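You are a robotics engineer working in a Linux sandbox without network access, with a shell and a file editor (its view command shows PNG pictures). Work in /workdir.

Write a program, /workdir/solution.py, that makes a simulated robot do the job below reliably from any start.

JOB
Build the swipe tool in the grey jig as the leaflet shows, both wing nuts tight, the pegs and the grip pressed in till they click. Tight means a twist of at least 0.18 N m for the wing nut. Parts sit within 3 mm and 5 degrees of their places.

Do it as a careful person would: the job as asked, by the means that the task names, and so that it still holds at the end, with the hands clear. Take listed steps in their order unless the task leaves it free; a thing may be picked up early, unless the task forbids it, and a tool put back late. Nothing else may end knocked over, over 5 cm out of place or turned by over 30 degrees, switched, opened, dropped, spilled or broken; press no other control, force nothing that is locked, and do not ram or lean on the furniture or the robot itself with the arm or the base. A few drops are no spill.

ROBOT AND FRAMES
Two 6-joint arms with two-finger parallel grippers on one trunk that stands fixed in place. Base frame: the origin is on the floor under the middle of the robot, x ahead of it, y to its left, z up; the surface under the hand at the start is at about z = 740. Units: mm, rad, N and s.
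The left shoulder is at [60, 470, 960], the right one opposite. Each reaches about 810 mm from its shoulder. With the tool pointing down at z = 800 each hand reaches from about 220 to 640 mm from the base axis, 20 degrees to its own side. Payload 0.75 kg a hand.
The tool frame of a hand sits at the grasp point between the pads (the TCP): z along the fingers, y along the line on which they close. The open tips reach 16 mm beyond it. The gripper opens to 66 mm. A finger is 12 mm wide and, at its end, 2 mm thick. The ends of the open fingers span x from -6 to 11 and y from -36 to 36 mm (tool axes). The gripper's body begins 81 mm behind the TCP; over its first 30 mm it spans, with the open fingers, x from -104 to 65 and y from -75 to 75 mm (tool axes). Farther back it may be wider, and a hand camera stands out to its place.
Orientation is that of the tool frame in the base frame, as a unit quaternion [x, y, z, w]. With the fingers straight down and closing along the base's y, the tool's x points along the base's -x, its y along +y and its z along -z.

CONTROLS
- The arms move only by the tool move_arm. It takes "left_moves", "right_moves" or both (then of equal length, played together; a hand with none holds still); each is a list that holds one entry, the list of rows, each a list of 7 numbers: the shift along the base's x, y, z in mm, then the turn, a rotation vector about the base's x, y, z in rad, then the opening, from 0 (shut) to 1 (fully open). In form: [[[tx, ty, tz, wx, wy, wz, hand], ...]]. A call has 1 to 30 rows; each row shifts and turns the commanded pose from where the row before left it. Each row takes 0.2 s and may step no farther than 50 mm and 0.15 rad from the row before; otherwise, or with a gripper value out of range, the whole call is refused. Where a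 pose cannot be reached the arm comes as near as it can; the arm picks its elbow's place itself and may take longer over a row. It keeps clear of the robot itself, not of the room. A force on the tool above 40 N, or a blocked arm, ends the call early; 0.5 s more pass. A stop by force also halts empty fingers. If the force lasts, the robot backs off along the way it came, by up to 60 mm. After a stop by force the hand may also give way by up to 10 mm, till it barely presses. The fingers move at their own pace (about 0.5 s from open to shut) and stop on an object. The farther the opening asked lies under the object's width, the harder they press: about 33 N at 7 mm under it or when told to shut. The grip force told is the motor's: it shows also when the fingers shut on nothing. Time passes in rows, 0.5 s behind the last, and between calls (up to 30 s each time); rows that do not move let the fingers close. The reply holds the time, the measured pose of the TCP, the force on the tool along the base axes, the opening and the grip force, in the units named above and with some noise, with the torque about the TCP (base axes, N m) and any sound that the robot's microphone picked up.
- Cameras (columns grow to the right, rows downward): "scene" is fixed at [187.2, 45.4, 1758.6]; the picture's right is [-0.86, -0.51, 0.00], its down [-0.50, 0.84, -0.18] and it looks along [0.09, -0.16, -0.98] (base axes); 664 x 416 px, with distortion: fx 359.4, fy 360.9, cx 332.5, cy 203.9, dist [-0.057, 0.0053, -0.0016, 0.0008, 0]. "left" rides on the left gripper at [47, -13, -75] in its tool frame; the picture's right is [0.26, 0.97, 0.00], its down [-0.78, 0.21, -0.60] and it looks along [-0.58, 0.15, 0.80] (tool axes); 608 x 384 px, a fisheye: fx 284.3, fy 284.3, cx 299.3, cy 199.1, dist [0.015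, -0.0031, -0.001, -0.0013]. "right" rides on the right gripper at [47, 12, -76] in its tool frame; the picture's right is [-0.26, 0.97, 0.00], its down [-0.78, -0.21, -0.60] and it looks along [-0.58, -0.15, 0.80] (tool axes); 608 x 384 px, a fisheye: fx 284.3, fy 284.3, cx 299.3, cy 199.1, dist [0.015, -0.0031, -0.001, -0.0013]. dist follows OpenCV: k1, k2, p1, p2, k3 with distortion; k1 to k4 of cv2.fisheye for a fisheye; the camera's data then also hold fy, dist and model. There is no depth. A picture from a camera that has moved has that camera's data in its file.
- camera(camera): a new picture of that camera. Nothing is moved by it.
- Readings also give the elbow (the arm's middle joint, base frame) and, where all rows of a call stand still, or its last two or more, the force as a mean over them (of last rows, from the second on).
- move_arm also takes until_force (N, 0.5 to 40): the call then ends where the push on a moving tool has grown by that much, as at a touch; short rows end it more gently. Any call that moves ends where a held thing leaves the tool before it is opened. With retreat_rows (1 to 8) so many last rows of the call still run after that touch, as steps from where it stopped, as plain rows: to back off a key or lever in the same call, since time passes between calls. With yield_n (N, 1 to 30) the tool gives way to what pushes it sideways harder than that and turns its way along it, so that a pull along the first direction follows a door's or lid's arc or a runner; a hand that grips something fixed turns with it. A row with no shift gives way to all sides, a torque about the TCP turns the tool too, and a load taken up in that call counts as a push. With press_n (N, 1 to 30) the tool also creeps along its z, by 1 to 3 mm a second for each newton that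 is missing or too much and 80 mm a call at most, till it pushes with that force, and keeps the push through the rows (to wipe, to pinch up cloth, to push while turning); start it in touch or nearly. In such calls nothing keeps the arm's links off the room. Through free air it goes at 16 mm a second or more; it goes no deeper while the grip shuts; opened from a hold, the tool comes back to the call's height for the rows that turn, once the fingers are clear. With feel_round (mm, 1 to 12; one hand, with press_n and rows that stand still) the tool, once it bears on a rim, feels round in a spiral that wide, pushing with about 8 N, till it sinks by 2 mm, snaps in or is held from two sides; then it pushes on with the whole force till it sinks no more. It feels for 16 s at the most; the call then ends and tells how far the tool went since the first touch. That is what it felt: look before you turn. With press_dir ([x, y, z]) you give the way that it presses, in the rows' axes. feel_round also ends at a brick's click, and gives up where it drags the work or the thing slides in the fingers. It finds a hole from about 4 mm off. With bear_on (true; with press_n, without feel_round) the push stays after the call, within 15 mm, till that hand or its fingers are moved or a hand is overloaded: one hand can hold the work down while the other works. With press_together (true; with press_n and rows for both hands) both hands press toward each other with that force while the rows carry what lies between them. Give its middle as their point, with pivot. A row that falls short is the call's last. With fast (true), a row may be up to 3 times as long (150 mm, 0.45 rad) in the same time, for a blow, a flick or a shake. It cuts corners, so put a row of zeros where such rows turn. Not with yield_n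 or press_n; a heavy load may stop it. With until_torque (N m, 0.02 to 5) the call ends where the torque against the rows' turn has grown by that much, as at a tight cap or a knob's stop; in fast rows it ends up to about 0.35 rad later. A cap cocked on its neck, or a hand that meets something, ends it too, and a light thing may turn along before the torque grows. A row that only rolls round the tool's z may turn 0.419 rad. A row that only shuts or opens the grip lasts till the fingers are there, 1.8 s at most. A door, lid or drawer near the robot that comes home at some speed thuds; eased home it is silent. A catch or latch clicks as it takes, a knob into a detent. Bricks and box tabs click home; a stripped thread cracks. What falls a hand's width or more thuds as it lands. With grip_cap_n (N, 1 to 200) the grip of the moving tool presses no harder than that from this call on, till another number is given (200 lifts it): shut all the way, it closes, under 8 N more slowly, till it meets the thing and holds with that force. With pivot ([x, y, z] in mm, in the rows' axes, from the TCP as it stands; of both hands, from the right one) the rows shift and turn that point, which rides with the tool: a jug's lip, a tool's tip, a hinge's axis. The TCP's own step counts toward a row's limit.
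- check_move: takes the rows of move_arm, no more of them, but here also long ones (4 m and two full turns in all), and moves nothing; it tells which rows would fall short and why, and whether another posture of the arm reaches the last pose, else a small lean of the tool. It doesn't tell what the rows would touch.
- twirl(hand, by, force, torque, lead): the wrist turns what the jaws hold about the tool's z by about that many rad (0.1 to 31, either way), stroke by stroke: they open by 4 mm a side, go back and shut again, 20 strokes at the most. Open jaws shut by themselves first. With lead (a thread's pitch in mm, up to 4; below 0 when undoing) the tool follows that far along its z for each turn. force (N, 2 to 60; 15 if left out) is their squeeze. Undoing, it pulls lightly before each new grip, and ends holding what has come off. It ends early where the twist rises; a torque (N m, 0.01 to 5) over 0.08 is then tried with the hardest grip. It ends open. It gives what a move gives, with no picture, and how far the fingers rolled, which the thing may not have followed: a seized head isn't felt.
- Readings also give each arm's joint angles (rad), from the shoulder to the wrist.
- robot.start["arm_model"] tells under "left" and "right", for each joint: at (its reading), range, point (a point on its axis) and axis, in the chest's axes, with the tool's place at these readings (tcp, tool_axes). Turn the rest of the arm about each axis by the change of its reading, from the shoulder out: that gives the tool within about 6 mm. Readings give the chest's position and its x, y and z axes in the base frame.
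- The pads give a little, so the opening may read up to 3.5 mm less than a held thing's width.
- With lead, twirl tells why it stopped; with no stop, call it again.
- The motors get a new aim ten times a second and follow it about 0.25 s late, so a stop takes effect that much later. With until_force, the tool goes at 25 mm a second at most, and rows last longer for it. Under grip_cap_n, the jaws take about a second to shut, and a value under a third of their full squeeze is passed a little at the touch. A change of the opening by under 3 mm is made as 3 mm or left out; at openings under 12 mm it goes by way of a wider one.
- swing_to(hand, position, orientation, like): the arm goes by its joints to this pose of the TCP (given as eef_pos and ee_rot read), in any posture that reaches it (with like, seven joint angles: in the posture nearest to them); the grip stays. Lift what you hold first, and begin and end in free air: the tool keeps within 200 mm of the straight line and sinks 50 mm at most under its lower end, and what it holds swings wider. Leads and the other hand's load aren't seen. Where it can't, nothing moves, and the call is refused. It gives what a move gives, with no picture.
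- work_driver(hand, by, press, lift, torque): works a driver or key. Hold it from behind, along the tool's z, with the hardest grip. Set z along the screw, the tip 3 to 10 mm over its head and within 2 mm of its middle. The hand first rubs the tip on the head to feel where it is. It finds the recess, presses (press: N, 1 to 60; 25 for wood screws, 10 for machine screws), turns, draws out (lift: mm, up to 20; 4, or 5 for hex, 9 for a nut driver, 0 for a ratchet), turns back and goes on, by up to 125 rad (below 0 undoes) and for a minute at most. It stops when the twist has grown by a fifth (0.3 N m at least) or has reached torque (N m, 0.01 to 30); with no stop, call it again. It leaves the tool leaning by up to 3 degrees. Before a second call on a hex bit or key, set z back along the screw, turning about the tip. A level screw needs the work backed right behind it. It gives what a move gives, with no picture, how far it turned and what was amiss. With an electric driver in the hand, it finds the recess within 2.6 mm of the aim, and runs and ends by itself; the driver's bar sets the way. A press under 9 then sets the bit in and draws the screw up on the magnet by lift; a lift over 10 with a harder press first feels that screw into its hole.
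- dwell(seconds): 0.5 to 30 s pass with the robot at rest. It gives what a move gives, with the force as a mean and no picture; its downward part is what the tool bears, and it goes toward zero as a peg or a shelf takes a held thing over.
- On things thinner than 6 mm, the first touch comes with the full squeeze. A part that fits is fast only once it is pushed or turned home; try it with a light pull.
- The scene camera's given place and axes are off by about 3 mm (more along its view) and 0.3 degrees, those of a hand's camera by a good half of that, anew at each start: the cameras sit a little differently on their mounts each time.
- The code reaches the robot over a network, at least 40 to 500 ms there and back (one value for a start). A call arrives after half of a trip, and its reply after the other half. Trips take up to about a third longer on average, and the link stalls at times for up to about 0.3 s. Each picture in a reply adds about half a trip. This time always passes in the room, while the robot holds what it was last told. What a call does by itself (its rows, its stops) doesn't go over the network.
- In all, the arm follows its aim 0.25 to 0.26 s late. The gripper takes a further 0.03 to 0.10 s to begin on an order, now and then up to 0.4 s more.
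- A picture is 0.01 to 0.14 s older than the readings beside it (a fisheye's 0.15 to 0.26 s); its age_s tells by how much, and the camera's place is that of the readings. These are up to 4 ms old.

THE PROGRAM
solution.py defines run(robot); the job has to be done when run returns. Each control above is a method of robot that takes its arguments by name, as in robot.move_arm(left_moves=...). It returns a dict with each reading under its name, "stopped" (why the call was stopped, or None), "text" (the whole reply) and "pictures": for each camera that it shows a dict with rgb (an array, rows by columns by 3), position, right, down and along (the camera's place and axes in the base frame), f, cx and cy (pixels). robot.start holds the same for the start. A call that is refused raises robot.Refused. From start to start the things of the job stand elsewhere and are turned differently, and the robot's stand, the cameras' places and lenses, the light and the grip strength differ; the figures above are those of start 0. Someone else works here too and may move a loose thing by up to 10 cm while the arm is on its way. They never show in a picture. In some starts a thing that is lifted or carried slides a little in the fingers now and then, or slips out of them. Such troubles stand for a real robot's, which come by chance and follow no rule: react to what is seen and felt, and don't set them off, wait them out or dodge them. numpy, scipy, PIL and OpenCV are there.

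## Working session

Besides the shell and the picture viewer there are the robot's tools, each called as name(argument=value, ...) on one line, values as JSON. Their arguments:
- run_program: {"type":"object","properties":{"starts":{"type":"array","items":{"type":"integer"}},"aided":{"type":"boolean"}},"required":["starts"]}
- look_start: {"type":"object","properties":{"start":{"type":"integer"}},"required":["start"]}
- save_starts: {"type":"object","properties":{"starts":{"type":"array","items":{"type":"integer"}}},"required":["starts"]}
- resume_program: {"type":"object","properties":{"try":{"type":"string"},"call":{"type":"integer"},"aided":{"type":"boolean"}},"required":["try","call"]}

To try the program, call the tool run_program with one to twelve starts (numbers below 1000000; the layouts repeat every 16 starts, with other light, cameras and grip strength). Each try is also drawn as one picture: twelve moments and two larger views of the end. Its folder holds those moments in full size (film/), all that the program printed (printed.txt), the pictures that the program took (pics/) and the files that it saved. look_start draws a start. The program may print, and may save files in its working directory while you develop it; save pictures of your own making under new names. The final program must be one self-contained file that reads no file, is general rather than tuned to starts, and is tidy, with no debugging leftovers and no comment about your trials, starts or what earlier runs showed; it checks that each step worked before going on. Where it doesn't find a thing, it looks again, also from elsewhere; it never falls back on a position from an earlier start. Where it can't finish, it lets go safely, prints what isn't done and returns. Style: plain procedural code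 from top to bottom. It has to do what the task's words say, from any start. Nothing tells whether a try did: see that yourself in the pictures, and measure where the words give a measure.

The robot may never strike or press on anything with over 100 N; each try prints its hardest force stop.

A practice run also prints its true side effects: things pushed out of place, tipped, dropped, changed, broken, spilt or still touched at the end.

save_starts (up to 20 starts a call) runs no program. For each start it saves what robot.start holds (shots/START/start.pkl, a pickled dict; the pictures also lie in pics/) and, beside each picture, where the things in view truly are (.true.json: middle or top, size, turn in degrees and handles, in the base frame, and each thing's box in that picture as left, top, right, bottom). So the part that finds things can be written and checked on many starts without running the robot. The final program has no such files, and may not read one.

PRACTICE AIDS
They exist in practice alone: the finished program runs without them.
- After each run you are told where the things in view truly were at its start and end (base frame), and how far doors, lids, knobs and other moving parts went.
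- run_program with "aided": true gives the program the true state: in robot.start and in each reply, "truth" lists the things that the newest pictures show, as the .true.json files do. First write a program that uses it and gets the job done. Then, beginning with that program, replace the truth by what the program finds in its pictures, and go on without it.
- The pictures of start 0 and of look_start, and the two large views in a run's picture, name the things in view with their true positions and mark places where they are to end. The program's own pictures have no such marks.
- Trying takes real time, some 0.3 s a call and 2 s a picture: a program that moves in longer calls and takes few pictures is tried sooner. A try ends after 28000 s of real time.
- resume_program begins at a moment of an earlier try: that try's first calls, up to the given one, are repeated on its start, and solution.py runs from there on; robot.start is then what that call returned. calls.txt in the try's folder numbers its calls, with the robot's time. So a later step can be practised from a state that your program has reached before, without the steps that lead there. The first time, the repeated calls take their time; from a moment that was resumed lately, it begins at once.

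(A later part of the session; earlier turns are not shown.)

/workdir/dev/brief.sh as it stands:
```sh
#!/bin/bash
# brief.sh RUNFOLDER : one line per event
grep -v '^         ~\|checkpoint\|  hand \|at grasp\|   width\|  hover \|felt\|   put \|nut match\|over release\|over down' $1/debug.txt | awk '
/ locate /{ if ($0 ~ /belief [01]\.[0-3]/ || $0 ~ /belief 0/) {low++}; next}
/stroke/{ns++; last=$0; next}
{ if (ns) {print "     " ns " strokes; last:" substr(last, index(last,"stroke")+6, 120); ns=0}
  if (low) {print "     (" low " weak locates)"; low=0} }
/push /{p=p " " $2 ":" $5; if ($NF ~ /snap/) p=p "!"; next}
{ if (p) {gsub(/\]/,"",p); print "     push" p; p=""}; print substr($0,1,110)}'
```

```bash
cd /workdir/dev; cp -r src /workdir/dev/src_049; python3 build.py final; cat src/30_cam.py src/35_shapes.py src/36_parts.py src/37_hand.py src/40_calib.py
```

```text
2022 lines
# ---------------------------------------------------------------- cameras and edge fitting

def camera_pose(picture):
    U, _, V = np.linalg.svd(np.c_[picture["right"], picture["down"], picture["along"]])
    return pose(U @ V, picture["position"])


def fisheye(view, x, y, z):
    """Column and row of points given in the camera's frame."""
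    fx, fy, cx, cy, k1, k2, k3, k4 = view.lens
    r = np.sqrt(x * x + y * y) + 1e-9
    t = np.arctan2(r, z)
    s = np.minimum(t * t, 2.2)
    scale = t * (1 + s * (k1 + s * (k2 + s * (k3 + s * k4)))) / r
    return cx + fx * scale * x, cy + fy * scale * y


def project(view, points):
    return np.stack(fisheye(view, points[..., 0], points[..., 1], points[..., 2]), -1)


def pixels(view, points):
    return project(view, apply(inv(view.pose), points))


def in_frame(view, uv, border=4):
    (rows, columns, _), (f, _, cx, cy), u, v = view.rgb.shape, view.lens[:4], uv[..., 0], uv[..., 1]
    inside = (u > border) & (v > border) & (u < columns - 1 - border) & (v < rows - 1 - border)
    return inside & ((u - cx) ** 2 + (v - cy) ** 2 < (1.02 * f) ** 2)


def sample(image, uv):
    uv = uv.astype(np.float32)
    return np.float32(cv2.remap(image, uv[..., 0], uv[..., 1], cv2.INTER_CUBIC, borderMode=cv2.BORDER_REPLICATE))


def edge(a, b, out, faces=(Z, Z), sharp=True, step=3.0, radius=0.0, key=(0, 0, 0)):
    """Samples of a straight edge: place, tangent, outward side, both face normals, sharpness, rounding,
    and the colour in which the inner side outshines the outer (zero if unknown)."""
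    a, b = np.array(a, float), np.array(b, float)
    count = max(1, round(np.linalg.norm(b - a) / step))
    points = a + np.outer((np.arange(count) + 0.5) / count, b - a)
    return np.c_[points, np.tile(np.r_[unit(b - a), out, faces[0], faces[1], sharp, radius, key], (count, 1))]


def circle(centre, radius, count=24):
    a = (np.arange(count) + 0.5) * 2 * np.pi / count
    return np.add(centre, radius * np.c_[np.cos(a), np.sin(a), 0 * a])


def hole(centre, radius, key=(0, 0, 0), face=Z):
    rim = circle(centre, radius * 1.02, 16)
    return np.vstack([edge(a, b, unit(centre - (a + b) / 2), (face, face), key=key)
                      for a, b in zip(rim, np.roll(rim, 1, 0))])


def box(x, y, z):
    return np.array([(a, b, c) for a in x for b in y for c in z], float)


def post(x, y, radius, low, high):
    return np.vstack([circle((x, y, low), radius), circle((x, y, high), radius)])


def hull_edges(points, step=1.5, crease=180, radius=0.0, key=(0, 0, 0)):
    """Edge samples of a convex solid; those bent by more than crease degrees show from the front too."""
    hull, found = ConvexHull(points), []
    for i, corners in enumerate(hull.simplices):
        for k, j in enumerate(hull.neighbors[i]):
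            faces = hull.equations[i, :3], hull.equations[j, :3]
            bend = angle(*faces)
            if i < j and bend > 1:
                a, b = points[np.delete(corners, k)]
                found.append(edge(a, b, unit(faces[0] + faces[1]), faces, bend > crease, step, radius, key))
    return np.vstack(found)


def make_shape(solids, edges=None):
    """A rigid shape made of convex solids."""
    planes = [np.unique(ConvexHull(points).equations.round(5), axis=0) for points in solids]
    boxes = [((points.max(0) + points.min(0)) / 2, np.ptp(points, axis=0) / 2) for points in solids]
    return Record(solids=solids, planes=planes, boxes=boxes, edges=edges)


def hidden(points, eye, shape, T, margin):
    """Which points the shape at pose T, grown by the margin, hides from the eye."""
    back = inv(T)
    points, eye = apply(back, points), apply(back, eye)
    result = np.zeros(len(points), bool)
    for planes in shape.planes:
        height = planes[:, :3] @ points.T + planes[:, 3:] - margin
        rate = planes[:, :3] @ (eye - points).T
        crossing = -height / np.where(rate == 0, 1e-9, rate)
        result |= (crossing * (rate < 0)).max(0, initial=0) < np.where(rate < 0, 1, crossing).min(0, initial=1)
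    return result


def outlining(E, eyes):
    """Which edge samples show as edges from an eye, or several, given in the shape's frame."""
    first, second = [eyes @ faces.T > (E[:, :3] * faces).sum(1) for faces in (E[:, 9:12], E[:, 12:15])]
    return (first != second) | (first & (E[:, 15] > 0))


def visible_edges(view, shape, T):
    eye = view.pose[:3, 3]
    E = shape.edges[outlining(shape.edges, apply(inv(T), eye))]
    points = apply(T, E[:, :3])
    shown = in_frame(view, pixels(view, points)) & ~hidden(points, eye, shape, T, -0.05)
    for other, place, margin in view.covers:
        if other is not shape:
            shown[shown] = ~hidden(points[shown], eye, other, place, margin)
    return E[shown]


def edge_geometry(view, T, E):
    """Pixel, outward image normal and derivative by the shape's own twist for each edge sample."""
    relative = inv(view.pose) @ T
    points = apply(relative, E[:, :3])
    uv = project(view, points)
    D = np.stack([(project(view, points + 0.01 * axis) - uv) / 0.01 for axis in relative[:3, :3].T], -1)
    tangent = unit(np.einsum("nij,nj->ni", D, E[:, 3:6]))
    normal = np.c_[-tangent[:, 1], tangent[:, 0]]
    slope = np.einsum("ni,nij->nj", normal, D)
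    side = np.where((slope * E[:, 6:9]).sum(1) < 0, -1, 1)[:, None]
    uv = uv + normal * side * E[:, 16:17] * np.linalg.norm(slope, axis=1, keepdims=True)
    return uv, normal * side, np.c_[slope, np.cross(E[:, :3], slope)] * side


def find_edges(view, key, uv, normal, spread):
    """Offset and strength of the likeliest image edge along each normal."""
    steps = np.arange(-np.ceil(3 * spread) - 2, np.ceil(3 * spread) + 2.1, 0.5)
    along = normal[:, None, ::-1] * (-0.8, 0.8)
    probe = uv[:, None] + steps[:, None] * normal[:, None]
    colours = sum(sample(view.rgb, probe + k * along) for k in (-1, 0, 1)) / 3
    light = colours ** 2 / (2 * colours.mean((1, 2), keepdims=True) + 20)
    fall, steps = light[:, :-2] - light[:, 2:], steps[1:-1]
    fall = np.where(key.any(1)[:, None], np.einsum("nsc,nc->ns", fall, key), np.sqrt((fall ** 2).mean(2)))
    peaks = np.zeros_like(fall)
    peaks[:, 1:-1] = fall[:, 1:-1] * ((fall[:, 1:-1] >= fall[:, :-2]) & (fall[:, 1:-1] > fall[:, 2:]))
    merit = np.sqrt(peaks.clip(0)) * np.exp(-0.5 * (steps / (1.7 * spread)) ** 2)
    best, each = merit.argmax(1).clip(1, len(steps) - 2), np.arange(len(uv))
    a, b, c = fall[each, best - 1], fall[each, best], fall[each, best + 1]
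    offset = steps[best] + 0.5 * np.clip(0.5 * (a - c) / np.minimum(a - 2 * b + c, -1e-6), -1, 1)
    return offset, np.where(merit.max(1) > 0, b, 0)


def fit(views, shape, guess, covariance, faint=10.0):
    """Fits the shape's edges to the views, held to the guess by its covariance (own-frame twist)."""
    T, stiffness, spread = guess, np.linalg.inv(covariance), None
    result = Record(pose=guess, information=np.zeros((6, 6)), count=0, share=0.0)
    for _ in range(10):
        seen = [(view, visible_edges(view, shape, T)) for view in views]
        seen = [(view, *edge_geometry(view, T, E), E[:, 17:]) for view, E in seen if len(E) > 3]
        if not seen:
            break
        J = np.vstack([item[3] for item in seen])
        if spread is None:
            spread = np.clip(np.sqrt(((J @ covariance) * J).sum(1).mean()), 1.0, 9.0)
        offset, strength = np.hstack([find_edges(view, key, uv, n, spread) for view, uv, n, _, key in seen])
        drift, step = gap(inv(guess) @ T, np.eye(4)), np.zeros(6)
        for _ in range(5):
            miss = offset - J @ step
            weight = np.clip(strength / faint, 0, 1) ** 2 / (1 + (miss / (0.8 * spread)) ** 2) ** 2
            weighted = J.T * weight / (1.2 * spread) ** 2
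            step = np.linalg.solve(weighted @ J + stiffness, weighted @ offset - stiffness @ drift)
        T = T @ small(step)
        good = (abs(offset - J @ step) < 0.9) & (strength > 0.4 * faint)
        result = Record(pose=T, information=weighted @ J, count=good.sum(), share=good.mean())
        if spread <= 0.6:
            break
        spread = max(0.6, 0.68 * spread)
    return result
# ---------------------------------------------------------------- shapes

STUD, PEG_HOLE, GRIP_HOLES = 36.0, 82.0, (-58.0, -122.0)
STUD_TOP, PLATE_TOP, JIG_FOOT = 24.5, -9.0, -21.0


def paddle_shape():
    edges = [edge((15, -91, 0), (15, 91, 0), X), edge((-150, -8, 0), (-150, 8, 0), -X)]
    for s in (-1, 1):
        edges += [edge((-15, 16 * s, 0), (-15, 91 * s, 0), -X), edge((-11, 95 * s, 0), (11, 95 * s, 0), s * Y),
                  edge((-143, 14 * s, 0), (-17, 14 * s, 0), s * Y), hole((0, PEG_HOLE * s, -0.85), 3.35)]
    edges += [hole((x, 0, -0.85), 3.35) for x in GRIP_HOLES]
    solids = [box((-15, 15), (-95, 95), (-8, -1)), box((-150, -15), (-14, 14), (-8, -1))]
    edges = np.vstack(edges)
    edges[:, 17] = 1
    return make_shape(solids + [post(0, STUD * s, 3.5, 0, STUD_TOP) for s in (-1, 1)], edges)


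def jig_shape():
    solids = [box((-168.25, 33.25), (-110.3, 110.3), (JIG_FOOT, -10.9))]
    edges = hull_edges(solids[0], 5, radius=1.75, key=(-0.4, -0.4, -0.2))
    for s in (-1, 1):
        solids += [box((-27, -15), (60 * s, 90 * s), (-8, 0)), box((-14, 14), (95 * s, 105 * s), (-8, 0)),
                   box((-145, -125), (14 * s, 24 * s), (-8, 0))]
    return make_shape(solids, edges[edges[:, 2] > -11])


PADDLE, JIG = paddle_shape(), jig_shape()
PLATE = make_shape([box((-170, 35), (-112, 112), (JIG_FOOT, PLATE_TOP))])
def rounded(x, y, z, corner):
    """Points of a slab with rounded upright corners."""
    centres = box((x[0] + corner, x[1] - corner), (y[0] + corner, y[1] - corner), z)
    return np.vstack([circle(centre, corner * 1.01, 16) for centre in centres])


def strip_shape(x, thickness, key, crease=180):
    """Origin: on the underside, midway between the holes; the length runs along y."""
    edges = [hull_edges(rounded(x, (-65, 65), (0, thickness), 3), 2.5, crease, key=key)]
    edges += [hole((0, STUD * s, thickness), 3.45) for s in (-1, 1)]
    return make_shape([box((x[0] + 0.9, x[1] - 0.9), (-64.1, 64.1), (0, thickness))], np.vstack(edges))


def nut_shape():
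    """Origin: middle of the underside; the wings stand along y."""
    profile = ((5.5, 1.4), (13.6, 5.5), (16, 12.3), (15.1, 18), (10.1, 18), (5.5, 8.1))
    solids = [np.array([(x, y * s, z) for y, z in profile for x in (-1.4, 1.4)]) for s in (-1, 1)]
    solids.append(post(0, 0, 6.85, 0, 8.1))
    edges = [hull_edges(points, crease=70) for points in solids]
    edges += [hole((0, 0, 8.1), 3.2, (1, 0, 0)), hole((0, 0, 0), 3.2, (1, 0, 0), -Z)]
    return make_shape(solids, np.vstack(edges))


def peg_shape():
    """Origin: where the pin leaves the body; the pin points down."""
    solids = [np.vstack([post(0, 0, 7, 0, 21.5), circle((0, 0, 23.3), 6.25), circle((0, 0, 24.05), 4.4)]),
              np.vstack([post(0, 0, 2.9, -6.5, 0), circle((0, 0, -7.6), 1.9)])]
    return make_shape(solids, np.vstack([hull_edges(points, crease=70) for points in solids]))


def grip_shape():
    """Origin: middle of the underside; the length runs along x."""
    body = np.vstack([rounded((inset - 48, 48 - inset), (inset - 13, 13 - inset), (z, 14 - z), 4 - inset)
                      for z, inset in ((-0.1, 3), (1.1, 1.1), (3, 0))])
    solids = [body, post(-32, 0, 2.7, -8, 0), post(32, 0, 2.7, -8, 0)]
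    return make_shape(solids, np.vstack([hull_edges(points, 2, key=(-1.5, 0.75, 0.75)) for points in solids]))


SHEET = strip_shape((-12, 44), 2, (1, -1.2, 0.2))
RUBBER = strip_shape((-10, 10), 3, (-1, 0, 0))
BAR = strip_shape((-11, 11), 6, (0, 0, 0), 70)
NUT, PEG, GRIP = nut_shape(), peg_shape(), grip_shape()


def furniture_shape(solids, unseen=()):
    return make_shape([*solids, *unseen], np.vstack([hull_edges(points, 4, 60) for points in solids]))


def leaflet_shape():
    """Origin: middle of the board's foot; the room behind the board counts as filled."""
    edges = [edge((0, -210, 2), (0, 210, 2), -X, (-X, -X), step=4)]
    edges += [edge((0, y, 0), (0, y, 200), np.sign(y) * Y, (-X, -X), step=4) for y in (-210, 210)]
    return make_shape([box((0.5, 400), (-209.5, 209.5), (0, 335))], np.vstack(edges))


LEAFLET = leaflet_shape()
BLOCK = furniture_shape([box((-90, 90), (-62, 62), (0, 14))], [post(*p, 2.5, 14, 21) for p in box((-60, 60), (-33, 33), (0,))[:, :2]])
REST = furniture_shape([box((-60, 60), (-82, 82), (0, 4))] + [box((43 * s, 53 * s), (-82, 82), (4, 20)) for s in (-1, 1)])
FINGER_SECTIONS = np.array([(-58, -28, 30, 6, 29), (-43, -28, 30, 5, 29), (-35, -22, 22, 4.5, 26),
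                            (-20, -16, 18, 3.3, 20.5), (0, -7, 13, 1.8, 10), (15.7, -2, 9, 0.6, 2)])


def finger_section(z, across=2):
    """Points round one finger at the depth z; y counts outwards from the opening."""
    x0, x1, y0, y1 = [np.interp(z, FINGER_SECTIONS[:, 0], column) for column in FINGER_SECTIONS.T[1:]]
    return box(np.linspace(x0, x1, across), (y0, y1), (z,))


FINGER = make_shape([np.vstack([finger_section(z) for z in depths]) for depths in ((15.7, 0, -20, -35), (-35, -43, -58))])
FINGER_POINTS = np.vstack([finger_section(z, 3) for z in (15.7, 11.5, 7, 3, -2, -8, -14, -20, -28, -36, -45, -58)])
BODY_POINTS = np.vstack([box((-22, 22), np.linspace(-75, 75, 7), (-75, -110)), box((40, 63), (-26, 0, 26), (-72, -105)),
                         box((-104, -80, -55), (-27, 27), (-100, -140)), circle((0, 0, -150), 45, 8),
                         circle((0, 0, -200), 50, 8), circle((0, 0, -245), 40, 8)])


def finger_poses(T, width):
    return [T @ np.diag([1.0, s, 1, 1]) @ shift(0, width / 2, 0) for s in (1, -1)]


def finger_covers(view):
    return [(FINGER, T, 1.2) for T in finger_poses(view.tool, view.width)]


def covers(view):
    """Everything known that can hide something in a view."""
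    things = [(thing.shape, where(thing), 1) for thing in world.parts + world.furniture if thing.shape is not BACKDROP]
    return finger_covers(view) + [(PADDLE, paddle_pose(), 1), (JIG, jig_pose(), 0)] + things
# ---------------------------------------------------------------- calibration on the jig

LOCAL_RANGE = 1.0
LOCAL_SPREAD = np.array([0.3, 0.4, 0.5, 0.8, 0.8, 0.8]) * 1e-3
JIG_STATES, PADDLE_STATES = np.arange(48, 52), np.arange(52, 55)


def start_calibration():
    """State: per arm joint offsets, camera mount, local offsets and footing; the jig; the paddle."""
    arm = np.r_[0.03, 0.03, 0.04, 0.06, 0.06, 0.06, [1.5] * 3, [0.004] * 3, LOCAL_SPREAD, 4, 4, 3,
                0.007, 0.007, 0.001]
    world.state = np.zeros(55)
    world.covariance = np.diag(np.r_[arm, arm, 100, 100, 0.1, 1.0, 0.3, 0.3, 0.003] ** 2)


def jig_pose():
    x, y, z, yaw = world.state[JIG_STATES]
    return pose(rot(yaw * Z), (x, y, z))


def paddle_pose():
    x, y, yaw = world.state[PADDLE_STATES]
    return jig_pose() @ pose(rot(yaw * Z), (x, y, 0))


def lens_in_hand(arm):
    return arm.mount @ small(world.state[arm.states[6:12]])


def aim_view(view):
    """Sets the view's true pose from the calibration; returns its twist per state."""
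    arm = view.arm
    nominal, twists = chain(arm, view.reading + offsets(arm, view.reading))
    view.tool, twists = footing(arm) @ nominal, adjoint(footing(arm)) @ twists
    view.pose = view.tool @ lens_in_hand(arm)
    view.covers = covers(view)
    derivative = np.zeros((6, 55))
    derivative[:, arm.states] = np.c_[twists, adjoint(view.pose), twists, adjoint(shift(*arm.shoulder))]
    return derivative


def sighting(view, shape):
    """Expected pose of the jig or paddle, and its own-frame twist per state as the camera sees it."""
    derivative = -aim_view(view)
    T = jig_pose() if shape is JIG else paddle_pose()
    derivative[:, JIG_STATES] = adjoint(pose(position=jig_pose()[:3, 3]))[:, [0, 1, 2, 5]]
    if shape is PADDLE:
        derivative[:, PADDLE_STATES] = adjoint(T)[:, [0, 1, 5]]
    return T, adjoint(inv(T)) @ derivative


def absorb(view, shape, found):
    """Iterated Kalman update from a fit of the jig or paddle; far-off fits are dropped."""
    seen, before, P = inv(view.pose) @ found.pose, world.state.copy(), world.covariance
    noise = np.linalg.inv(found.information + 1e-6 * np.eye(6)) + np.diag([0.1] * 3 + [5e-4] * 3) ** 2
    for _ in range(3):
        T, H = sighting(view, shape)
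        miss = gap(inv(T) @ view.pose @ seen, np.eye(4)) + H @ (world.state - before)
        surprise = np.linalg.inv(H @ P @ H.T + noise)
        world.state = before + P @ H.T @ surprise @ miss
    accepted = miss @ surprise @ miss < 40
    view.log.append((int(found.count), round(float(found.share), 2), round(float(miss @ surprise @ miss), 1)))  # DBG
    if accepted:
        P = P - P @ H.T @ surprise @ H @ P
        world.covariance = (P + P.T) / 2
    else:
        world.state = before
    aim_view(view)
    return accepted


def calibrate(view):
    """Lets the paddle and jig in a view refine the calibration; tells whether they were seen."""
    arm, P = view.arm, world.covariance
    local = arm.states[12:18]
    fade = np.exp(-(np.linalg.norm(view.reading - arm.last_look) + 0.01) / LOCAL_RANGE)
    world.state[local] *= fade
    P[local] *= fade
    P[:, local] *= fade
    P[local, local] += (1 - fade ** 2) * LOCAL_SPREAD ** 2
    P[PADDLE_STATES, PADDLE_STATES] += np.array([0.03, 0.03, 3e-4]) ** 2
    arm.last_look, used = view.reading, False
    for shape in (PADDLE, JIG):
        T, H = sighting(view, shape)
        found = fit([view], shape, T, H @ world.covariance @ H.T + np.diag([0.5] * 3 + [0.003] * 3) ** 2, 20)
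        if found.count > 25 and found.share > 0.5:
            used |= absorb(view, shape, found)
    return used


def make_view(arm, picture):
    lens = np.r_[picture["f"], picture["fy"], picture["cx"], picture["cy"], picture["dist"]].tolist()
    view = Record(arm=arm, rgb=picture["rgb"], lens=lens, width=arm.width, reading=arm.reading)
    view.log = []  # DBG
    aim_view(view)
    return view


def look(arm):
    view = make_view(arm, world.robot.camera(camera=arm.name)["pictures"][arm.name])
    view.calibrated = arm.oriented and calibrate(view)
    keep(view)  # DBG
    return view


def unsettle_paddle():
    """Work on the paddle may have moved it in the jig."""
    world.covariance[PADDLE_STATES, PADDLE_STATES] += np.array([0.8, 0.2, 0.002]) ** 2


def pin_jig():
    """From here on the jig's place is taken as exact, and the arms are judged against it."""
    P = world.covariance
    world.covariance = P - P[:, JIG_STATES] @ np.linalg.solve(P[np.ix_(JIG_STATES, JIG_STATES)], P[JIG_STATES])
```

```bash
cd /workdir/dev; cat src/42_search.py src/45_find.py src/55_survey.py src/60_grasp.py
```

```text
# ---------------------------------------------------------------- searching for a shape's pose

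def blur(image, sigma):
    return cv2.GaussianBlur(image, (0, 0), sigma)


def brightness(colours):
    return cv2.transform(colours, np.full((1, 3), 1 / 3))


def edge_field(colours, valid, floor=1e-6):
    """Directions of a picture's edges as vectors of twice their angle, alike for faint and strong edges."""
    colours = blur(colours, 0.7)
    level = blur(brightness(colours), 3)[..., None] + 30
    gx, gy = [cv2.Sobel(colours, -1, *way) / level for way in ((1, 0), (0, 1))]
    xx, yy, xy = [cv2.transform(product, np.ones((1, 3))) for product in (gx * gx, gy * gy, gx * gy)]
    power = xx + yy + 0.7 * blur(xx + yy, 2.5) + max(4 * np.median((xx + yy)[valid][::7]), floor)
    return np.dstack([valid * (xx - yy) / power, valid * 2 * xy / power])


def ridges(field, sigma):
    return blur(field, sigma) - blur(field, 2 * sigma + 2)


@lru_cache(24)
def view_ridges(view, sigma):
    return ridges(edge_field(np.float32(view.rgb), free_pixels(view)), sigma) * free_pixels(view)[..., None]


def agreement(view, sigma, points, tangents):
    """How well edge samples (x, y, z first, in the camera's frame) agree with the edges in the view."""
    column, row = fisheye(view, *points)
    u, v = np.subtract(fisheye(view, *(points + 0.2 * tangents)), (column, row))
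    a, b = np.moveaxis(cv2.remap(view_ridges(view, sigma), column, row, cv2.INTER_NEAREST), -1, 0)
    return (a * (v * v - u * u) - 2 * b * u * v) / (u * u + v * v + 1e-9)


def rough_merits(views, shape, broods, sigma, samples=40):
    """Agreement of the shape's outline at broods of like poses, heedless of what hides it."""
    total, counts = 0, 1
    for view in views:
        T = np.float32(inv(view.pose)[:3] @ broods)
        shown = outlining(shape.edges, -(T[:, 0, None, :, 3] @ T[:, 0, :, :3])[:, 0])
        count = shown.sum(1, keepdims=True)
        picks = count.cumsum()[:, None] - count * (np.arange(samples) + 0.5) / samples
        E = np.float32(shape.edges[shown.nonzero()[1][picks.astype(int)], :6]).swapaxes(1, 2)
        T = np.moveaxis(T, 2, 0)
        points, tangents = T[..., :3] @ E[:, :3] + T[..., 3:], T[..., :3] @ E[:, 3:]
        values = agreement(view, sigma, points.reshape(3, -1, samples), tangents.reshape(3, -1, samples))
        total, counts = total + count * values.mean(1).reshape(broods.shape[:2]), counts + count
    return total / np.sqrt(counts)


def judge(views, shape, found):
    """Adds to a fit how well its visible edges agree with the views: their mean, and a merit."""
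    values = [np.zeros(1)]
    for view in views:
        E, T = visible_edges(view, shape, found.pose), inv(view.pose) @ found.pose
        if len(E):
            points, tangents = np.float32([apply(T, E[:, :3]).T, T[:3, :3] @ E[:, 3:6].T])[..., None]
            values.append(agreement(view, 0.6, points, tangents).ravel())
    values = np.concatenate(values)
    found.match, found.merit = values.mean(), values.sum() / np.sqrt(len(values))
    return found


def search(views, shape, guesses, spread, count=12000, odds=lambda poses: 1):
    """Scatters poses round the guesses by the spread (columns of own-frame twists), breeds the best, and fits the
    winners. The odds weigh each pose by how likely it is beforehand."""
    def breed(poses, copies, scale):
        twists = world.dice.normal(size=(len(poses), copies, 6)) @ spread.T * scale
        return poses[:, None] @ small(twists * (np.arange(copies) > 0)[:, None])

    broods = breed(guesses, count // len(guesses), 1)
    poses, merits = broods.reshape(-1, 4, 4), (rough_merits(views, shape, broods, 1.5) * odds(broods)).ravel()
    for kept, scale, sigma in ((100, 0.35, 1.5), (60, 0.3, 1.5), (40, 0.25, 1.5), (25, 0.2, 1), (18, 0.15, 1), (12, 0.1, 0.6)):
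        broods = breed(poses[merits.argsort()[-kept:]], 30, scale)
        merits = rough_merits(views, shape, broods, sigma) * odds(broods)
        poses, merits = broods[np.arange(kept), merits.argmax(1)], merits.max(1)
    fits = [judge(views, shape, fit(views, shape, T, 0.04 * spread @ spread.T, 6)) for T in poses[merits.argsort()[-8:]]]
    for found in fits:
        found.merit, found.match = np.multiply((found.merit, found.match), odds(found.pose))
    return max(fits, key=lambda found: found.merit)
# ---------------------------------------------------------------- finding the jig

def grid(low, high, height, scale):
    x, y = np.meshgrid(np.arange(low[0], high[0], scale), np.arange(low[1], high[1], scale))
    return np.stack([x, y, 0 * x + height], -1)


def plan_view(view, points):
    """The view's colours at a grid of points, and where they are valid."""
    uv = np.float32(pixels(view, points))
    return sample(view.rgb, uv), cv2.remap(np.uint8(free_pixels(view)), uv, None, cv2.INTER_NEAREST) > 0


@lru_cache(64)
def free_pixels(view):
    """Mask of the pixels that the hand's own fingers leave free."""
    mask = np.uint8(in_frame(view, np.dstack(np.indices(view.rgb.shape[:2])[::-1]), 0))
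    for shape, T, _ in finger_covers(view):
        for solid in shape.solids:
            dense = np.vstack([solid + (np.roll(solid, k, 0) - solid) * s
                               for k in range(1, len(solid)) for s in (0, 0.25, 0.5)])
            cv2.fillConvexPoly(mask, cv2.convexHull(pixels(view, apply(T, dense)).round().astype(np.int32)), 0)
    return cv2.erode(mask, np.ones((7, 7), np.uint8)) > 0


def balanced(colours, valid):
    """Colours relative to the white of the table top."""
    some = colours[valid][::5]
    return colours / np.median(some[some.sum(1) >= np.percentile(some.sum(1), 70)], 0)


def stencil(solids, yaw, half, scale):
    image = np.zeros((2 * half + 1,) * 2, np.float32)
    for solid in solids:
        corners = (solid @ turn(Z, yaw).T)[:, :2] / scale + half
        cv2.fillConvexPoly(image, cv2.convexHull(corners.round().astype(np.int32)), 1)
    return image


def spot_jig(view):
    """Looks for the wooden T on its grey plate anywhere in a view, and calibrates on it."""
    low, scale = np.array([150, -500]), 4
    colours, valid = plan_view(view, grid(low, (850, 500), TABLE + 18, scale))
    if valid.sum() < 500:
        return False
    r, g, b = np.moveaxis(balanced(colours, valid), -1, 0)
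    warmth = (r - b) / (r + b + 0.05)
    wood = np.clip((warmth - 0.1) / 0.1, 0, 1) * valid
    grey = np.clip((0.8 - g) / 0.1, 0, 1) * np.clip((g - 0.2) / 0.1, 0, 1) * (valid - wood)
    guesses = []
    for yaw in range(0, 360, 6):
        paddle, plate = stencil(PADDLE.solids[:2], yaw, 52, scale), stencil(JIG.solids[:1], yaw, 52, scale)
        plate = (plate - paddle).clip(0)
        merit = cv2.filter2D((wood - grey).astype(np.float32), -1, paddle / paddle.sum() - plate / plate.sum(),
                             borderType=cv2.BORDER_CONSTANT)
        guesses.append((merit.max(), yaw, *(low + scale * np.array(cv2.minMaxLoc(merit)[3]))))
    view.covers = finger_covers(view)
    fits = [fit([view], PADDLE, pose(turn(Z, yaw), (x, y, TABLE - JIG_FOOT)), np.diag([12] * 3 + [0.08] * 3) ** 2, 20)
            for _, yaw, x, y in sorted(guesses)[-3:]]
    fits = [fit([view], PADDLE, found.pose, np.diag([2] * 3 + [0.02] * 3) ** 2, 20) for found in fits]
    found = max(fits, key=lambda found: found.count * found.share)
    view.log.append((sorted(guesses)[-1], found.count, found.share))  # DBG
    if found.count < 90 or found.share < 0.75:
        return False
    if not world.jig_found:
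        world.state[JIG_STATES] = *found.pose[:2, 3], TABLE - JIG_FOOT, np.radians(bearing(found.pose[:, 0]))
    used = absorb(view, PADDLE, found)
    world.jig_found |= used
    return used
# ---------------------------------------------------------------- looking round

CALIBRATION_VIEWS = ((-40, 25, 0, 200), (-90, 10, 20, 180), (-150, -30, 0, 180), (150, -25, -10, 170),
                     (80, 10, -25, 170), (10, 45, 0, 160), (0, 0, 0, 150), (-20, 25, 25, 150))
BACKDROP = make_shape([box((0, 400), (-700, 700), (0, 330))])


def nearest_arm(point):
    return min(world.arms, key=lambda arm: np.linalg.norm(point[:3] - arm.shoulder))


def look_from(arm, tools):
    """Takes a picture from the first of the tool poses that is comfortable; None if there is none."""
    set_fingers(arm, FULL_OPEN)
    fine = ease(arm, np.array(tools), arm.width, obstacles() + [(TABLE_TOP, shift(0, 0, 28))]) > 2
    for T in np.array(tools)[fine][:2]:
        if find_way(arm, T) is not None:
            travel(arm, T)
            return look(arm)
    return None


def find_jig(arm):
    """Brings the jig into two pictures, without trusting the arm's readings yet."""
    places = [(430, 0), (430, 150 * arm.side), (560, 0), (430, -150 * arm.side), (330, 0), (560, 200 * arm.side)]
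    sightings = 0
    for k, place in enumerate(places):
        point = apply(jig_pose(), (-45, 0, 0)) if world.jig_found else np.r_[place, TABLE]
        view = look_from(arm, [gaze(arm, point, facing(outward(arm, point) + 25 * (k % 2), lean), 290 - 50 * sightings)
                               for lean in (15, 25, 35)])
        if view and spot_jig(view):
            sightings += 1
            world.furniture = [Record(shape=BACKDROP, pose=jig_pose() @ shift(60, 0, JIG_FOOT) @ spin(Y, 36))]
        if sightings == 2:
            arm.oriented = True
            return
    raise Failed(f"the {arm.name} camera does not find the jig with the paddle in it")


def calibrate_arm(arm):
    """Pictures of the jig from all sides show how the arm's readings are off."""
    find_jig(arm)
    for yaw, lean, roll, distance in CALIBRATION_VIEWS:
        point = apply(jig_pose(), (-45, 0, 0))
        T = gaze(arm, point, facing(outward(arm, point) + yaw, lean, roll), distance)
        inward = unit((arm.shoulder - point) * (1, 1, 0))
        world.views += filter(None, [look_from(arm, [shift(*inward * back) @ T for back in range(0, 130, 10)])])


def survey(centre, spacing, columns):
    """Pictures from above of a grid of points on the table, three deep and so many to each side."""
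    world.layers = {}
    for arm in world.arms[::-1]:
        for column in range(-columns, columns + 1):
            for row in (-1, 0, 1)[::1 if column % 2 else -1]:
                point = np.array([centre[0] + spacing * row, centre[1] + spacing * column * arm.side, TABLE])
                if nearest_arm(point) is arm and abs(point[1]) < 600:
                    tools = [gaze(arm, point, facing(outward(arm, point), lean), 140 + 0.65 * spacing)
                             for lean in range(-15, 40, 10)]
                    world.views += filter(None, [look_from(arm, tools)])


def close_ups(arm, point, distance=115, yaws=(0, -65, 65)):
    """Pictures of a point from several sides."""
    views = [look_from(arm, [gaze(arm, point, facing(outward(arm, point) + yaw * share, lean), distance + more)
                             for more in (0, 14, 35, 70) for share in (1, 0.6, 0.3) for lean in (10, 20, 0, 30, 40, -10)])
             for yaw in yaws]
    return [view for view in views if view]
# ---------------------------------------------------------------- ways to hold each kind of part

def grasp_at(point, heading, lean, depth=4.2):
    """Tool pose, in a part's frame, that has the point between the pads, so deep behind their tips."""
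    R = facing(heading, lean)
    return pose(R, point - R @ (FINGERTIP - depth * Z))


def reaching(point, heading, lean, below):
    """Such a grasp whose lowest corner reaches so far below the point."""
    return grasp_at(point, heading, lean, (below - 5 * abs(np.sin(np.radians(lean)))) / np.cos(np.radians(lean)))


def make_grasps(rows):
    """Rows of tool pose, width between the pads, and cost."""
    poses, widths, costs = map(np.array, zip(*rows))
    return Record(poses=poses, widths=widths, costs=costs)


def strip_grasps(shape, heft):
    """By the long edges; off the middle the weight twists the grip, and on a flat top little edge is left."""
    (x, _, z), (half, _, _) = shape.boxes[0]
    return make_grasps((reaching((x, y, z), heading, lean, z + under), 2 * half + 1.8,
                        heft * abs(y) + (under < 0) * 8 / z + abs(lean) / 100)
                       for y in (0, -12, 12, -26, 26, -38, 38) for heading in (90, -90) for lean in range(-45, 56, 5)
                       for under in (4.5, -0.4))


def all_round(point, width):
    """Grasps that close along one line, from every side round it."""
    return [(grasp_at(point, heading, lean), width, 0) for heading in (0, 180) for lean in range(-180, 180, 5)]


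def grip_grasps():
    """By the flanks from above or below, or by the top and between the pins where it lies on a flank."""
    return make_grasps((shift(0, 0, 7) @ spin(X, roll) @ reaching((x, 0, 0), heading, lean, below), 14 if roll % 180 else 26,
                        abs(x) / 10 + abs(lean) / 50 + (5 - below) / 3)
                       for roll in (0, 90, 180, 270) for x in ([0] if roll else (0, -20, 20, -34, 34))
                       for heading in (0, 180) for lean in range(-50, 51, 10) for below in (4, 1.5))


def make_kind(name, shape, stands_out, levels, rests, lies=(), twins=(np.eye(4),), grasps=None, force=200, tips=(),
              middle=None):
    """Stands_out: a measure that is high on it in pictures. Levels: heights at which its outline is sought.
    Rests: how it lies on a flat top, the handiest way first; tips: slants from which it falls back to that.
    Lies: how else it may be found. Twins: turns that leave it looking the same."""
    points = np.vstack(shape.solids)
    seen = shape.edges[:, :3]
    middle = (seen.min(0) + seen.max(0)) / 2 if middle is None else np.array(middle)
    levers = np.sqrt((np.cross((seen - middle)[:, None], np.eye(3)) ** 2).sum(2).mean(0))
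    return Record(name=name, shape=shape, stands_out=stands_out, levels=levels, grasps=grasps, force=force, points=points,
                  middle=middle, levers=levers, long=np.ptp(seen, axis=0).max() > 60, along=np.eye(3)[levers.argmin()],
                  rests=rests, tips=[np.eye(4), *tips],
                  lies=np.array([*rests, *lies]) @ shift(*-middle),
                  twins=shift(*middle) @ np.array(twins) @ shift(*-middle))


def plain(kind, T):
    """The twin of a pose that is most like the kind's resting poses."""
    twins = T @ kind.twins
    return twins[np.argmax(2 * twins[:, 2, 2] - twins[:, 2, 0])]


def spins(step, axis=Z):
    return np.array([spin(axis, degrees) for degrees in range(0, 360, step)])


def tinted(hue, tolerance, reach, darkest=0.2, brightest=3):
    """A measure of how much of a colour lies round each point of a picture."""
    def measure(colours):
        level = colours.mean(-1)
        off = np.linalg.norm(colours / (3 * level[..., None] + 1e-6) - np.divide(hue, sum(hue)), axis=-1)
        return blur(np.float32(np.exp(-0.5 * (off / tolerance) ** 2) * (level > darkest) * (level < brightest)), reach)
    return measure


def relief(colours):
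    """Brightness of small uncoloured spots against their surroundings."""
    light = (100 * np.log(colours.mean(-1).clip(0.08, 2)) + 180).clip(0, 255).astype(np.uint8)
    return (np.float32(light) - cv2.medianBlur(light, 25)).clip(-25, 25) * tinted((1, 1, 1), 0.06, 0.3)(colours)


def glinting(colours):
    return blur(abs(relief(colours)), 4.5)


def light_in_shade(colours):
    return blur(relief(colours).clip(0), 3) * blur(-relief(colours).clip(None, 0), 6)


UPRIGHT, LYING = np.eye(4), spin(Y, 90)
LEAFLET_KIND = make_kind("leaflet", LEAFLET, tinted((1, 1, 1), 0.05, 10), [7], [spin(Y, 36)])
LEAFLET_KIND.lies = np.array([shift(0, 0, -7) @ spin(Y, 36)])
BLOCK_KIND = make_kind("parts block", BLOCK, tinted((1, 0.8, 0.55), 0.05, 25), [14], [UPRIGHT])
SHEET_KIND = make_kind("sheet", SHEET, tinted((1, 0.33, 0.6), 0.1, 8), [7, 21], [UPRIGHT], [], spins(180, X),
                       strip_grasps(SHEET, 0.08), 10)
RUBBER_KIND = make_kind("rubber strip", RUBBER, tinted((1, 1, 1), 0.06, 4, 0, 0.36), [7, 21], [UPRIGHT], [], spins(180, X),
                        strip_grasps(RUBBER, 0.05), 15)
BAR_KIND = make_kind("clamp bar", BAR, tinted((1, 1, 1), 0.07, 4, 0.36), [7, 28], [UPRIGHT], [], spins(180, X),
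                     strip_grasps(BAR, 0.25))
NUT_KIND = make_kind("wing nut", NUT, glinting, [7, 14, 21, 28], [UPRIGHT, LYING], [spin(Y, 65), spin(Y, 115)], spins(180),
                     make_grasps(all_round((0, 0, 13), 32)), 20, [spin(Y, tip) for tip in (-20, 20, -34, 34)])
PEG_KIND = make_kind("peg", PEG, light_in_shade, [7, 14, 21, 28], [LYING], [spin(Y, tip) for tip in (0, 70, 110, 180)], spins(2),
                     make_grasps(all_round((0, 0, 14), 14)), middle=(0, 0, 11))
GRIP_KIND = make_kind("grip", GRIP, tinted((0.33, 1, 1), 0.09, 6, 0.15), [14, 28], [UPRIGHT],
                      [spin(X, tip) for tip in (-35, 35, -90, 90, 180)], spins(180), grip_grasps(),
                      tips=[spin(axis, tip * way) for axis, tip in ((X, 34), (X, 56), (Y, 80)) for way in (-1, 1)],
                      middle=(0, 0, 7))
```

```bash
cd /workdir/dev; for r in 159 152; do echo "#### $r"; ./brief.sh /workdir/runs/049_start$r | grep -v "  over (0, 0)" | cut -c1-130; done
```

```text
#### 159
#143 v67 == sheet [-87 299 -0] loose  
#143 v67 plan l cost 1.7  lean 40>40 at [16 1 2] final
#233 v77 == sheet [16 0 1] engaged h 5.0 
#240 v80 == rubber strip [-88 239 0] loose  
#240 v80 plan l cost 1.5  lean 35>35 at [0 0 2] final
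#279 v88 == rubber strip [-0 -0 4] engaged h 2.5 
#287 v91 == clamp bar [-89 186 2] loose  
#287 v91 plan l cost 1.4  lean 35>35 at [-0 1 2] final
#341 v99 == clamp bar [-1 0 8] engaged h 5.0 
#347 v102 == first wing nut [95 -73 -14] loose  
#347 v102 plan r cost 9.8 loose lean 40>32 at [-4 1 12] stage [-70 -62 2]
#375 v106 == first wing nut [-76 -60 0] loose  
#375 v106 plan r cost 0.5  lean 21>20 at [0 0 13] final
#415 v114 == first wing nut [0 -36 26] engaged h 16.9 
     13 strokes; last: r lean 8 q2 0.73 idle 42 span 72/112 down 2 worst [0.9 0.3 2.1] tq -0 3 -1 22 32 31 40
#737 v130 == first wing nut [0 -36 20] engaged h 10.7 fast
#743 v133 == second wing nut [10 -287 -1] loose  
#743 v133 plan r cost 7.9 loose lean 30>41 at [-0 0 9] stage [-70 62 2]
Trying again: the fingers have not got the wing nut properly.
     (1 weak locates)
#786 v149 == second wing nut [25 -315 -16] loose  
#786 v149 plan r cost 24.8 loose lean 0>0 at [-3 -0 8] stage [-100 -62 -3]
#814 v153 == second wing nut [-100 -61 -4] loose  
#814 v153 plan r cost 24.7 loose lean 0>0 at [-2 0 8] stage [-100 -62 -3]
Trying again: stopped in row 23 (right hand): the held thing left the tool.
     (1 weak locates)
#859 v169 == second wing nut [-87 -129 -15] loose  
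#859 v169 plan r cost 26.1 loose lean 0>0 at [-2 1 9] stage [-70 -62 -2]
#887 v173 == second wing nut [-69 -61 -3] loose  
#887 v173 plan r cost 10.0 loose lean 0>58 at [2 1 9] stage [-100 -62 2]
Trying again: the fingers have not got the wing nut properly.
     (1 weak locates)
#929 v189 == second wing nut [-86 -67 0] loose  
#929 v189 plan r cost 0.6  lean 25>25 at [0 0 13] final
#982 v197 == second wing nut [-0 36 26] engaged h 16.9 
     13 strokes; last: l lean 20 q2 0.69 idle 40 span 156/220 down 5 worst [1.2 1.2 1.5] tq -5 -1 -1 -6 -5 0 38 35 68
#1307 v216 == second wing nut [0 36 20] engaged h 10.7 fast
#1316 v219 == first peg [67 -189 -14] loose  
#1316 v219 plan r cost 7.4  lean 1>0 at [0 0 14] stage [-100 -62 -2]
#1347 v224 == first peg [-100 -61 -2] loose  
#1347 v224 plan r cost 2.7  lean 30>60 at [0 0 14] final
     push 4:5.3 8:2.8 12:-0.1! 16:-0.2! 20:-0.3!
#1401 v231 == first peg [0 -81 11] engaged h -0.1 fast
#1407 v234 == second peg [75 -263 -14] loose  
#1407 v234 plan r cost 4.8  lean 44>45 at [0 0 14] final
     push 4:5.5 8:4.2 12:-0.0! 16:-0.3! 20:-0.3!
#1450 v241 == second peg [0 82 11] engaged h -0.2 fast
#1458 v244 == grip [-198 -231 -3] loose  
#1458 v244 plan r cost 1.2  lean 7>0 at [0 0 7] final
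     push 4:3.3 8:0.8 12:0.5 16:0.4 20:-0.6!
#1501 v251 == grip [-90 0 7] engaged h 0.5 fast
#1507 v254 == first peg [0 -82 11] engaged h -0.1 fast
#1514 v257 == second peg [-0 82 11] engaged h -0.1 fast
#### 152
     (6 weak locates)
#175 v81 == sheet [-163 266 -0] loose  
#175 v81 plan l cost 4.3  lean 25>25 at [16 -0 1] stage [-90 -0 1]
#203 v86 == sheet [-88 -1 1] loose  
#203 v86 plan r cost 1.1  lean 15>15 at [16 0 1] final
#241 v94 == sheet [16 -0 1] engaged h 5.4 
#248 v97 == rubber strip [-159 206 0] loose  
#248 v97 plan l cost 2.8  lean 45>45 at [0 -13 2] final
#301 v105 == rubber strip [-1 1 4] engaged h 2.5 
#309 v108 == clamp bar [-155 153 1] loose  
#316 v111 plan r cost 1.3  lean 25>25 at [-0 -1 1] final
#356 v119 == clamp bar [1 -1 7] engaged h 4.5 
#362 v122 == first wing nut [-197 -63 -15] loose  
#362 v122 plan r cost 8.0 loose lean 30>39 at [-3 0 11] stage [-70 -62 2]
#391 v126 == first wing nut [-78 -65 0] loose  
#391 v126 plan r cost 0.4  lean 16>15 at [0 0 13] final
Trying again: the wing nut has slid in the fingers.
#453 v135 == first wing nut [-69 -61 -0] loose  
#453 v135 plan r cost 0.4  lean 16>15 at [0 0 13] final
#499 v143 == first wing nut [-0 -36 26] engaged h 16.9 
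     14 strokes; last: r lean 0 q2 0.68 idle 42 span 88/270 down 4 worst [1.1 0.4 1.6] tq 7 4 12 33 40
#830 v160 == first wing nut [-0 -36 20] engaged h 10.8 fast
#892 v190 == second wing nut [107 -171 -15] loose  
#892 v190 plan r cost 25.7 loose lean 0>0 at [0 6 9] stage [-70 -62 -2]
Trying again: stopped in row 4 (right hand): the held thing left the tool.
     (1 weak locates)
#938 v206 == second wing nut [114 -151 -15] loose  
#938 v206 plan r cost 25.6 loose lean 10>10 at [-0 -0 9] stage [-70 -62 -3]
#968 v210 == second wing nut [-70 -63 -3] loose  
#968 v210 plan r cost 9.6 loose lean 30>55 at [-2 -0 9] stage [-70 -62 2]
#996 v214 == second wing nut [-76 -63 -0] loose  
#996 v214 plan r cost 0.5  lean 25>25 at [0 0 13] final
#1056 v224 == second wing nut [0 36 26] engaged h 16.8 
     13 strokes; last: r lean 16 q2 0.76 idle 42 span 216/225 down 3 worst [1.5 1.3 1.0] tq 3 4 4 7 3 -0 0 10 8 30 32 44
#1376 v240 == second wing nut [0 36 20] engaged h 10.7 fast
#1382 v243 == first peg [29 -319 -14] loose  
#1382 v243 plan r cost 7.3  lean 0>0 at [0 0 14] stage [-70 -62 -2]
#1410 v248 == first peg [-70 -63 -2] loose  
#1410 v248 plan r cost 2.8  lean 30>60 at [0 0 14] final
     push 4:5.8 8:4.3 12:3.3 16:0.4! 20:0.4!
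#1451 v255 == first peg [0 -82 11] engaged h 0.1 fast
#1457 v258 == second peg [-184 -259 -14] loose  
#1457 v258 plan r cost 5.0  lean 30>60 at [0 0 14] final
     push 4:5.4 8:3.8 12:-0.0! 16:-0.0! 20:-0.0!
#1513 v265 == second peg [-0 82 11] engaged h -0.3 fast
     (1 weak locates)
#1527 v271 == grip [63 64 -8] loose  
#1535 v274 plan l cost 16.1 loose lean 40>40 at [-19 -0 7] stage [-100 -62 5]
#1566 v278 == grip [-99 -64 4] loose  
#1566 v278 plan r cost 5.3  lean 36>10 at [-1 0 11] final
     push 4:5.1 8:1.2 12:0.6 16:-0.4! 20:-0.3!
#1606 v285 == grip [-90 -0 7] engaged h 0.5 fast
#1612 v288 == first peg [-0 -82 11] engaged h 0.3 fast
#1620 v291 == second peg [-0 82 11] engaged h -0.2 fast
```

```bash
cd /workdir; python3 -m pyflakes solution.py 2>&1 | head; python3 - <<'E'
import ast,collections,re
src=open('/workdir/solution.py').read()
t=ast.parse(src)
loads=collections.Counter(n.id for n in ast.walk(t) if isinstance(n,ast.Name) and isinstance(n.ctx,ast.Load))
for n in t.body:
    names=[n.name] if isinstance(n,(ast.FunctionDef,ast.ClassDef)) else [x.id for x in ast.walk(n) if isinstance(x,ast.Name) and isinstance(x.ctx,ast.Store)] if isinstance(n,ast.Assign) else []
    for k in names:
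        if not loads[k]: print('unused global',k)
al=collections.Counter(n.attr for n in ast.walk(t) if isinstance(n,ast.Attribute) and isinstance(n.ctx,ast.Load))
st=set(n.attr for n in ast.walk(t) if isinstance(n,ast.Attribute) and isinstance(n.ctx,ast.Store))
for n in ast.walk(t):
    if isinstance(n,ast.Call) and getattr(n.func,'id','')=='Record': st|={k.arg for k in n.keywords if k.arg}
print('attrs never read',[a for a in st if not al[a]])
glob={n.name for n in t.body if isinstance(n,ast.FunctionDef)}
for f in ast.walk(t):
    if isinstance(f,ast.FunctionDef):
        l={n.id for n in ast.walk(f) if isinstance(n,ast.Name) and isinstance(n.ctx,ast.Load)}
        s={n.id for n in ast.walk(f) if isinstance(n,ast.Name) and isinstance(n.ctx,ast.Store)}|{a.arg for a in f.args.args}
        if s-l-{'_'}: print('unused local',f.name,s-l-{'_'})
        if s&glob: print('shadows',f.name,s&glob)
print('long lines',sum(len(l)>120 for l in src.splitlines()),max(map(len,src.splitlines())))
print([l for l in src.splitlines() if 'print(' in l])
print('no docstring',[f.name for f in t.body if isinstance(f,ast.FunctionDef) and not ast.get_docstring(f) and f.end_lineno-f.lineno>6])
E
grep -h "stroke " runs/04[5-9]*/debug.txt | sed 's/.*tq //' | tr ' ' '\n' | sort -n | tail -12 | tr '\n' ' '; grep -l crack runs/*/calls.txt runs/*/debug.txt runs/*/printed.txt 2>/dev/null | head; head -c 600 runs/049_start152/calls.txt; ls -la runs/049_start152 | grep -v cp_
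```

```text
python3.13: No module named pyflakes
unused global run
attrs never read ['calibrated']
shadows raised {'height'}
shadows learn_play {'travel'}
shadows hidden {'height'}
shadows grid {'height'}
shadows gaze {'distance'}
shadows calibrate_arm {'distance'}
shadows close_ups {'distance'}
shadows make_kind {'middle'}
shadows tinted {'reach'}
shadows make_seat {'joints'}
shadows outline_stencil {'stencil'}
shadows likely_places {'stencil'}
shadows spread_of {'reach'}
shadows loose_grasps {'middle'}
shadows best_place {'grasp'}
shadows back_out {'height'}
shadows on_stud {'height'}
shadows steer {'joints'}
long lines 24 134
['            print(f"Trying again: {trouble}.")', '        print("The swipe tool is built.")', '        print(f"Given up: {trouble}. Not done: {\', \'.join(undone)}.")', '        print(f"The hands may not be clear: {trouble}.")']
no docstring ['make_arm', 'visible_edges', 'paddle_shape', 'put_down', 'run']
45 46 46 46 48 49 51 51 51 54 60 68 1 2.7 s move_arm
2 5.8 s move_arm
3 6.1 s camera
4 10.8 s move_arm
5 11.1 s camera
6 15.5 s move_arm
7 15.8 s camera
8 18.5 s move_arm
9 18.9 s camera
10 22.6 s move_arm
11 22.9 s camera
12 30.1 s move_arm
13 33.9 s move_arm
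14 34.3 s camera
15 37.8 s move_arm
16 38.1 s camera
17 42.2 s move_arm
18 42.6 s camera
19 45.5 s move_arm
20 45.9 s camera
21 52.2 s move_arm
22 56.4 s move_arm
23 56.8 s camera
24 59.7 s move_arm
25 60.1 s camera
26 65.1 s move_arm
27 65.4 s camera
28 69.1 s move_arm
29 69.5 s camera
30 74.0 s move_arm
31 74.3 s camera
32 81.7 s move_arm
33 85.1 s move_arm
34 85.5 s camtotal 2716
drwxr-xr-x   2 agent agent    4096 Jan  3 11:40 .
drwxr-xr-x 100 agent agent    4096 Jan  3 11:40 ..
-rw-r--r--   1 agent agent   35263 Jan  1  1970 calls.txt
-rw-r--r--   1 agent agent   32898 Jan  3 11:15 debug.txt
-rw-r--r--   1 agent agent 1222823 Jan  1  1970 film.png
-rw-r--r--   1 agent agent      42 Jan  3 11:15 printed.txt
-rw-r--r--   1 agent agent  106235 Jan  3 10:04 solution.py
```

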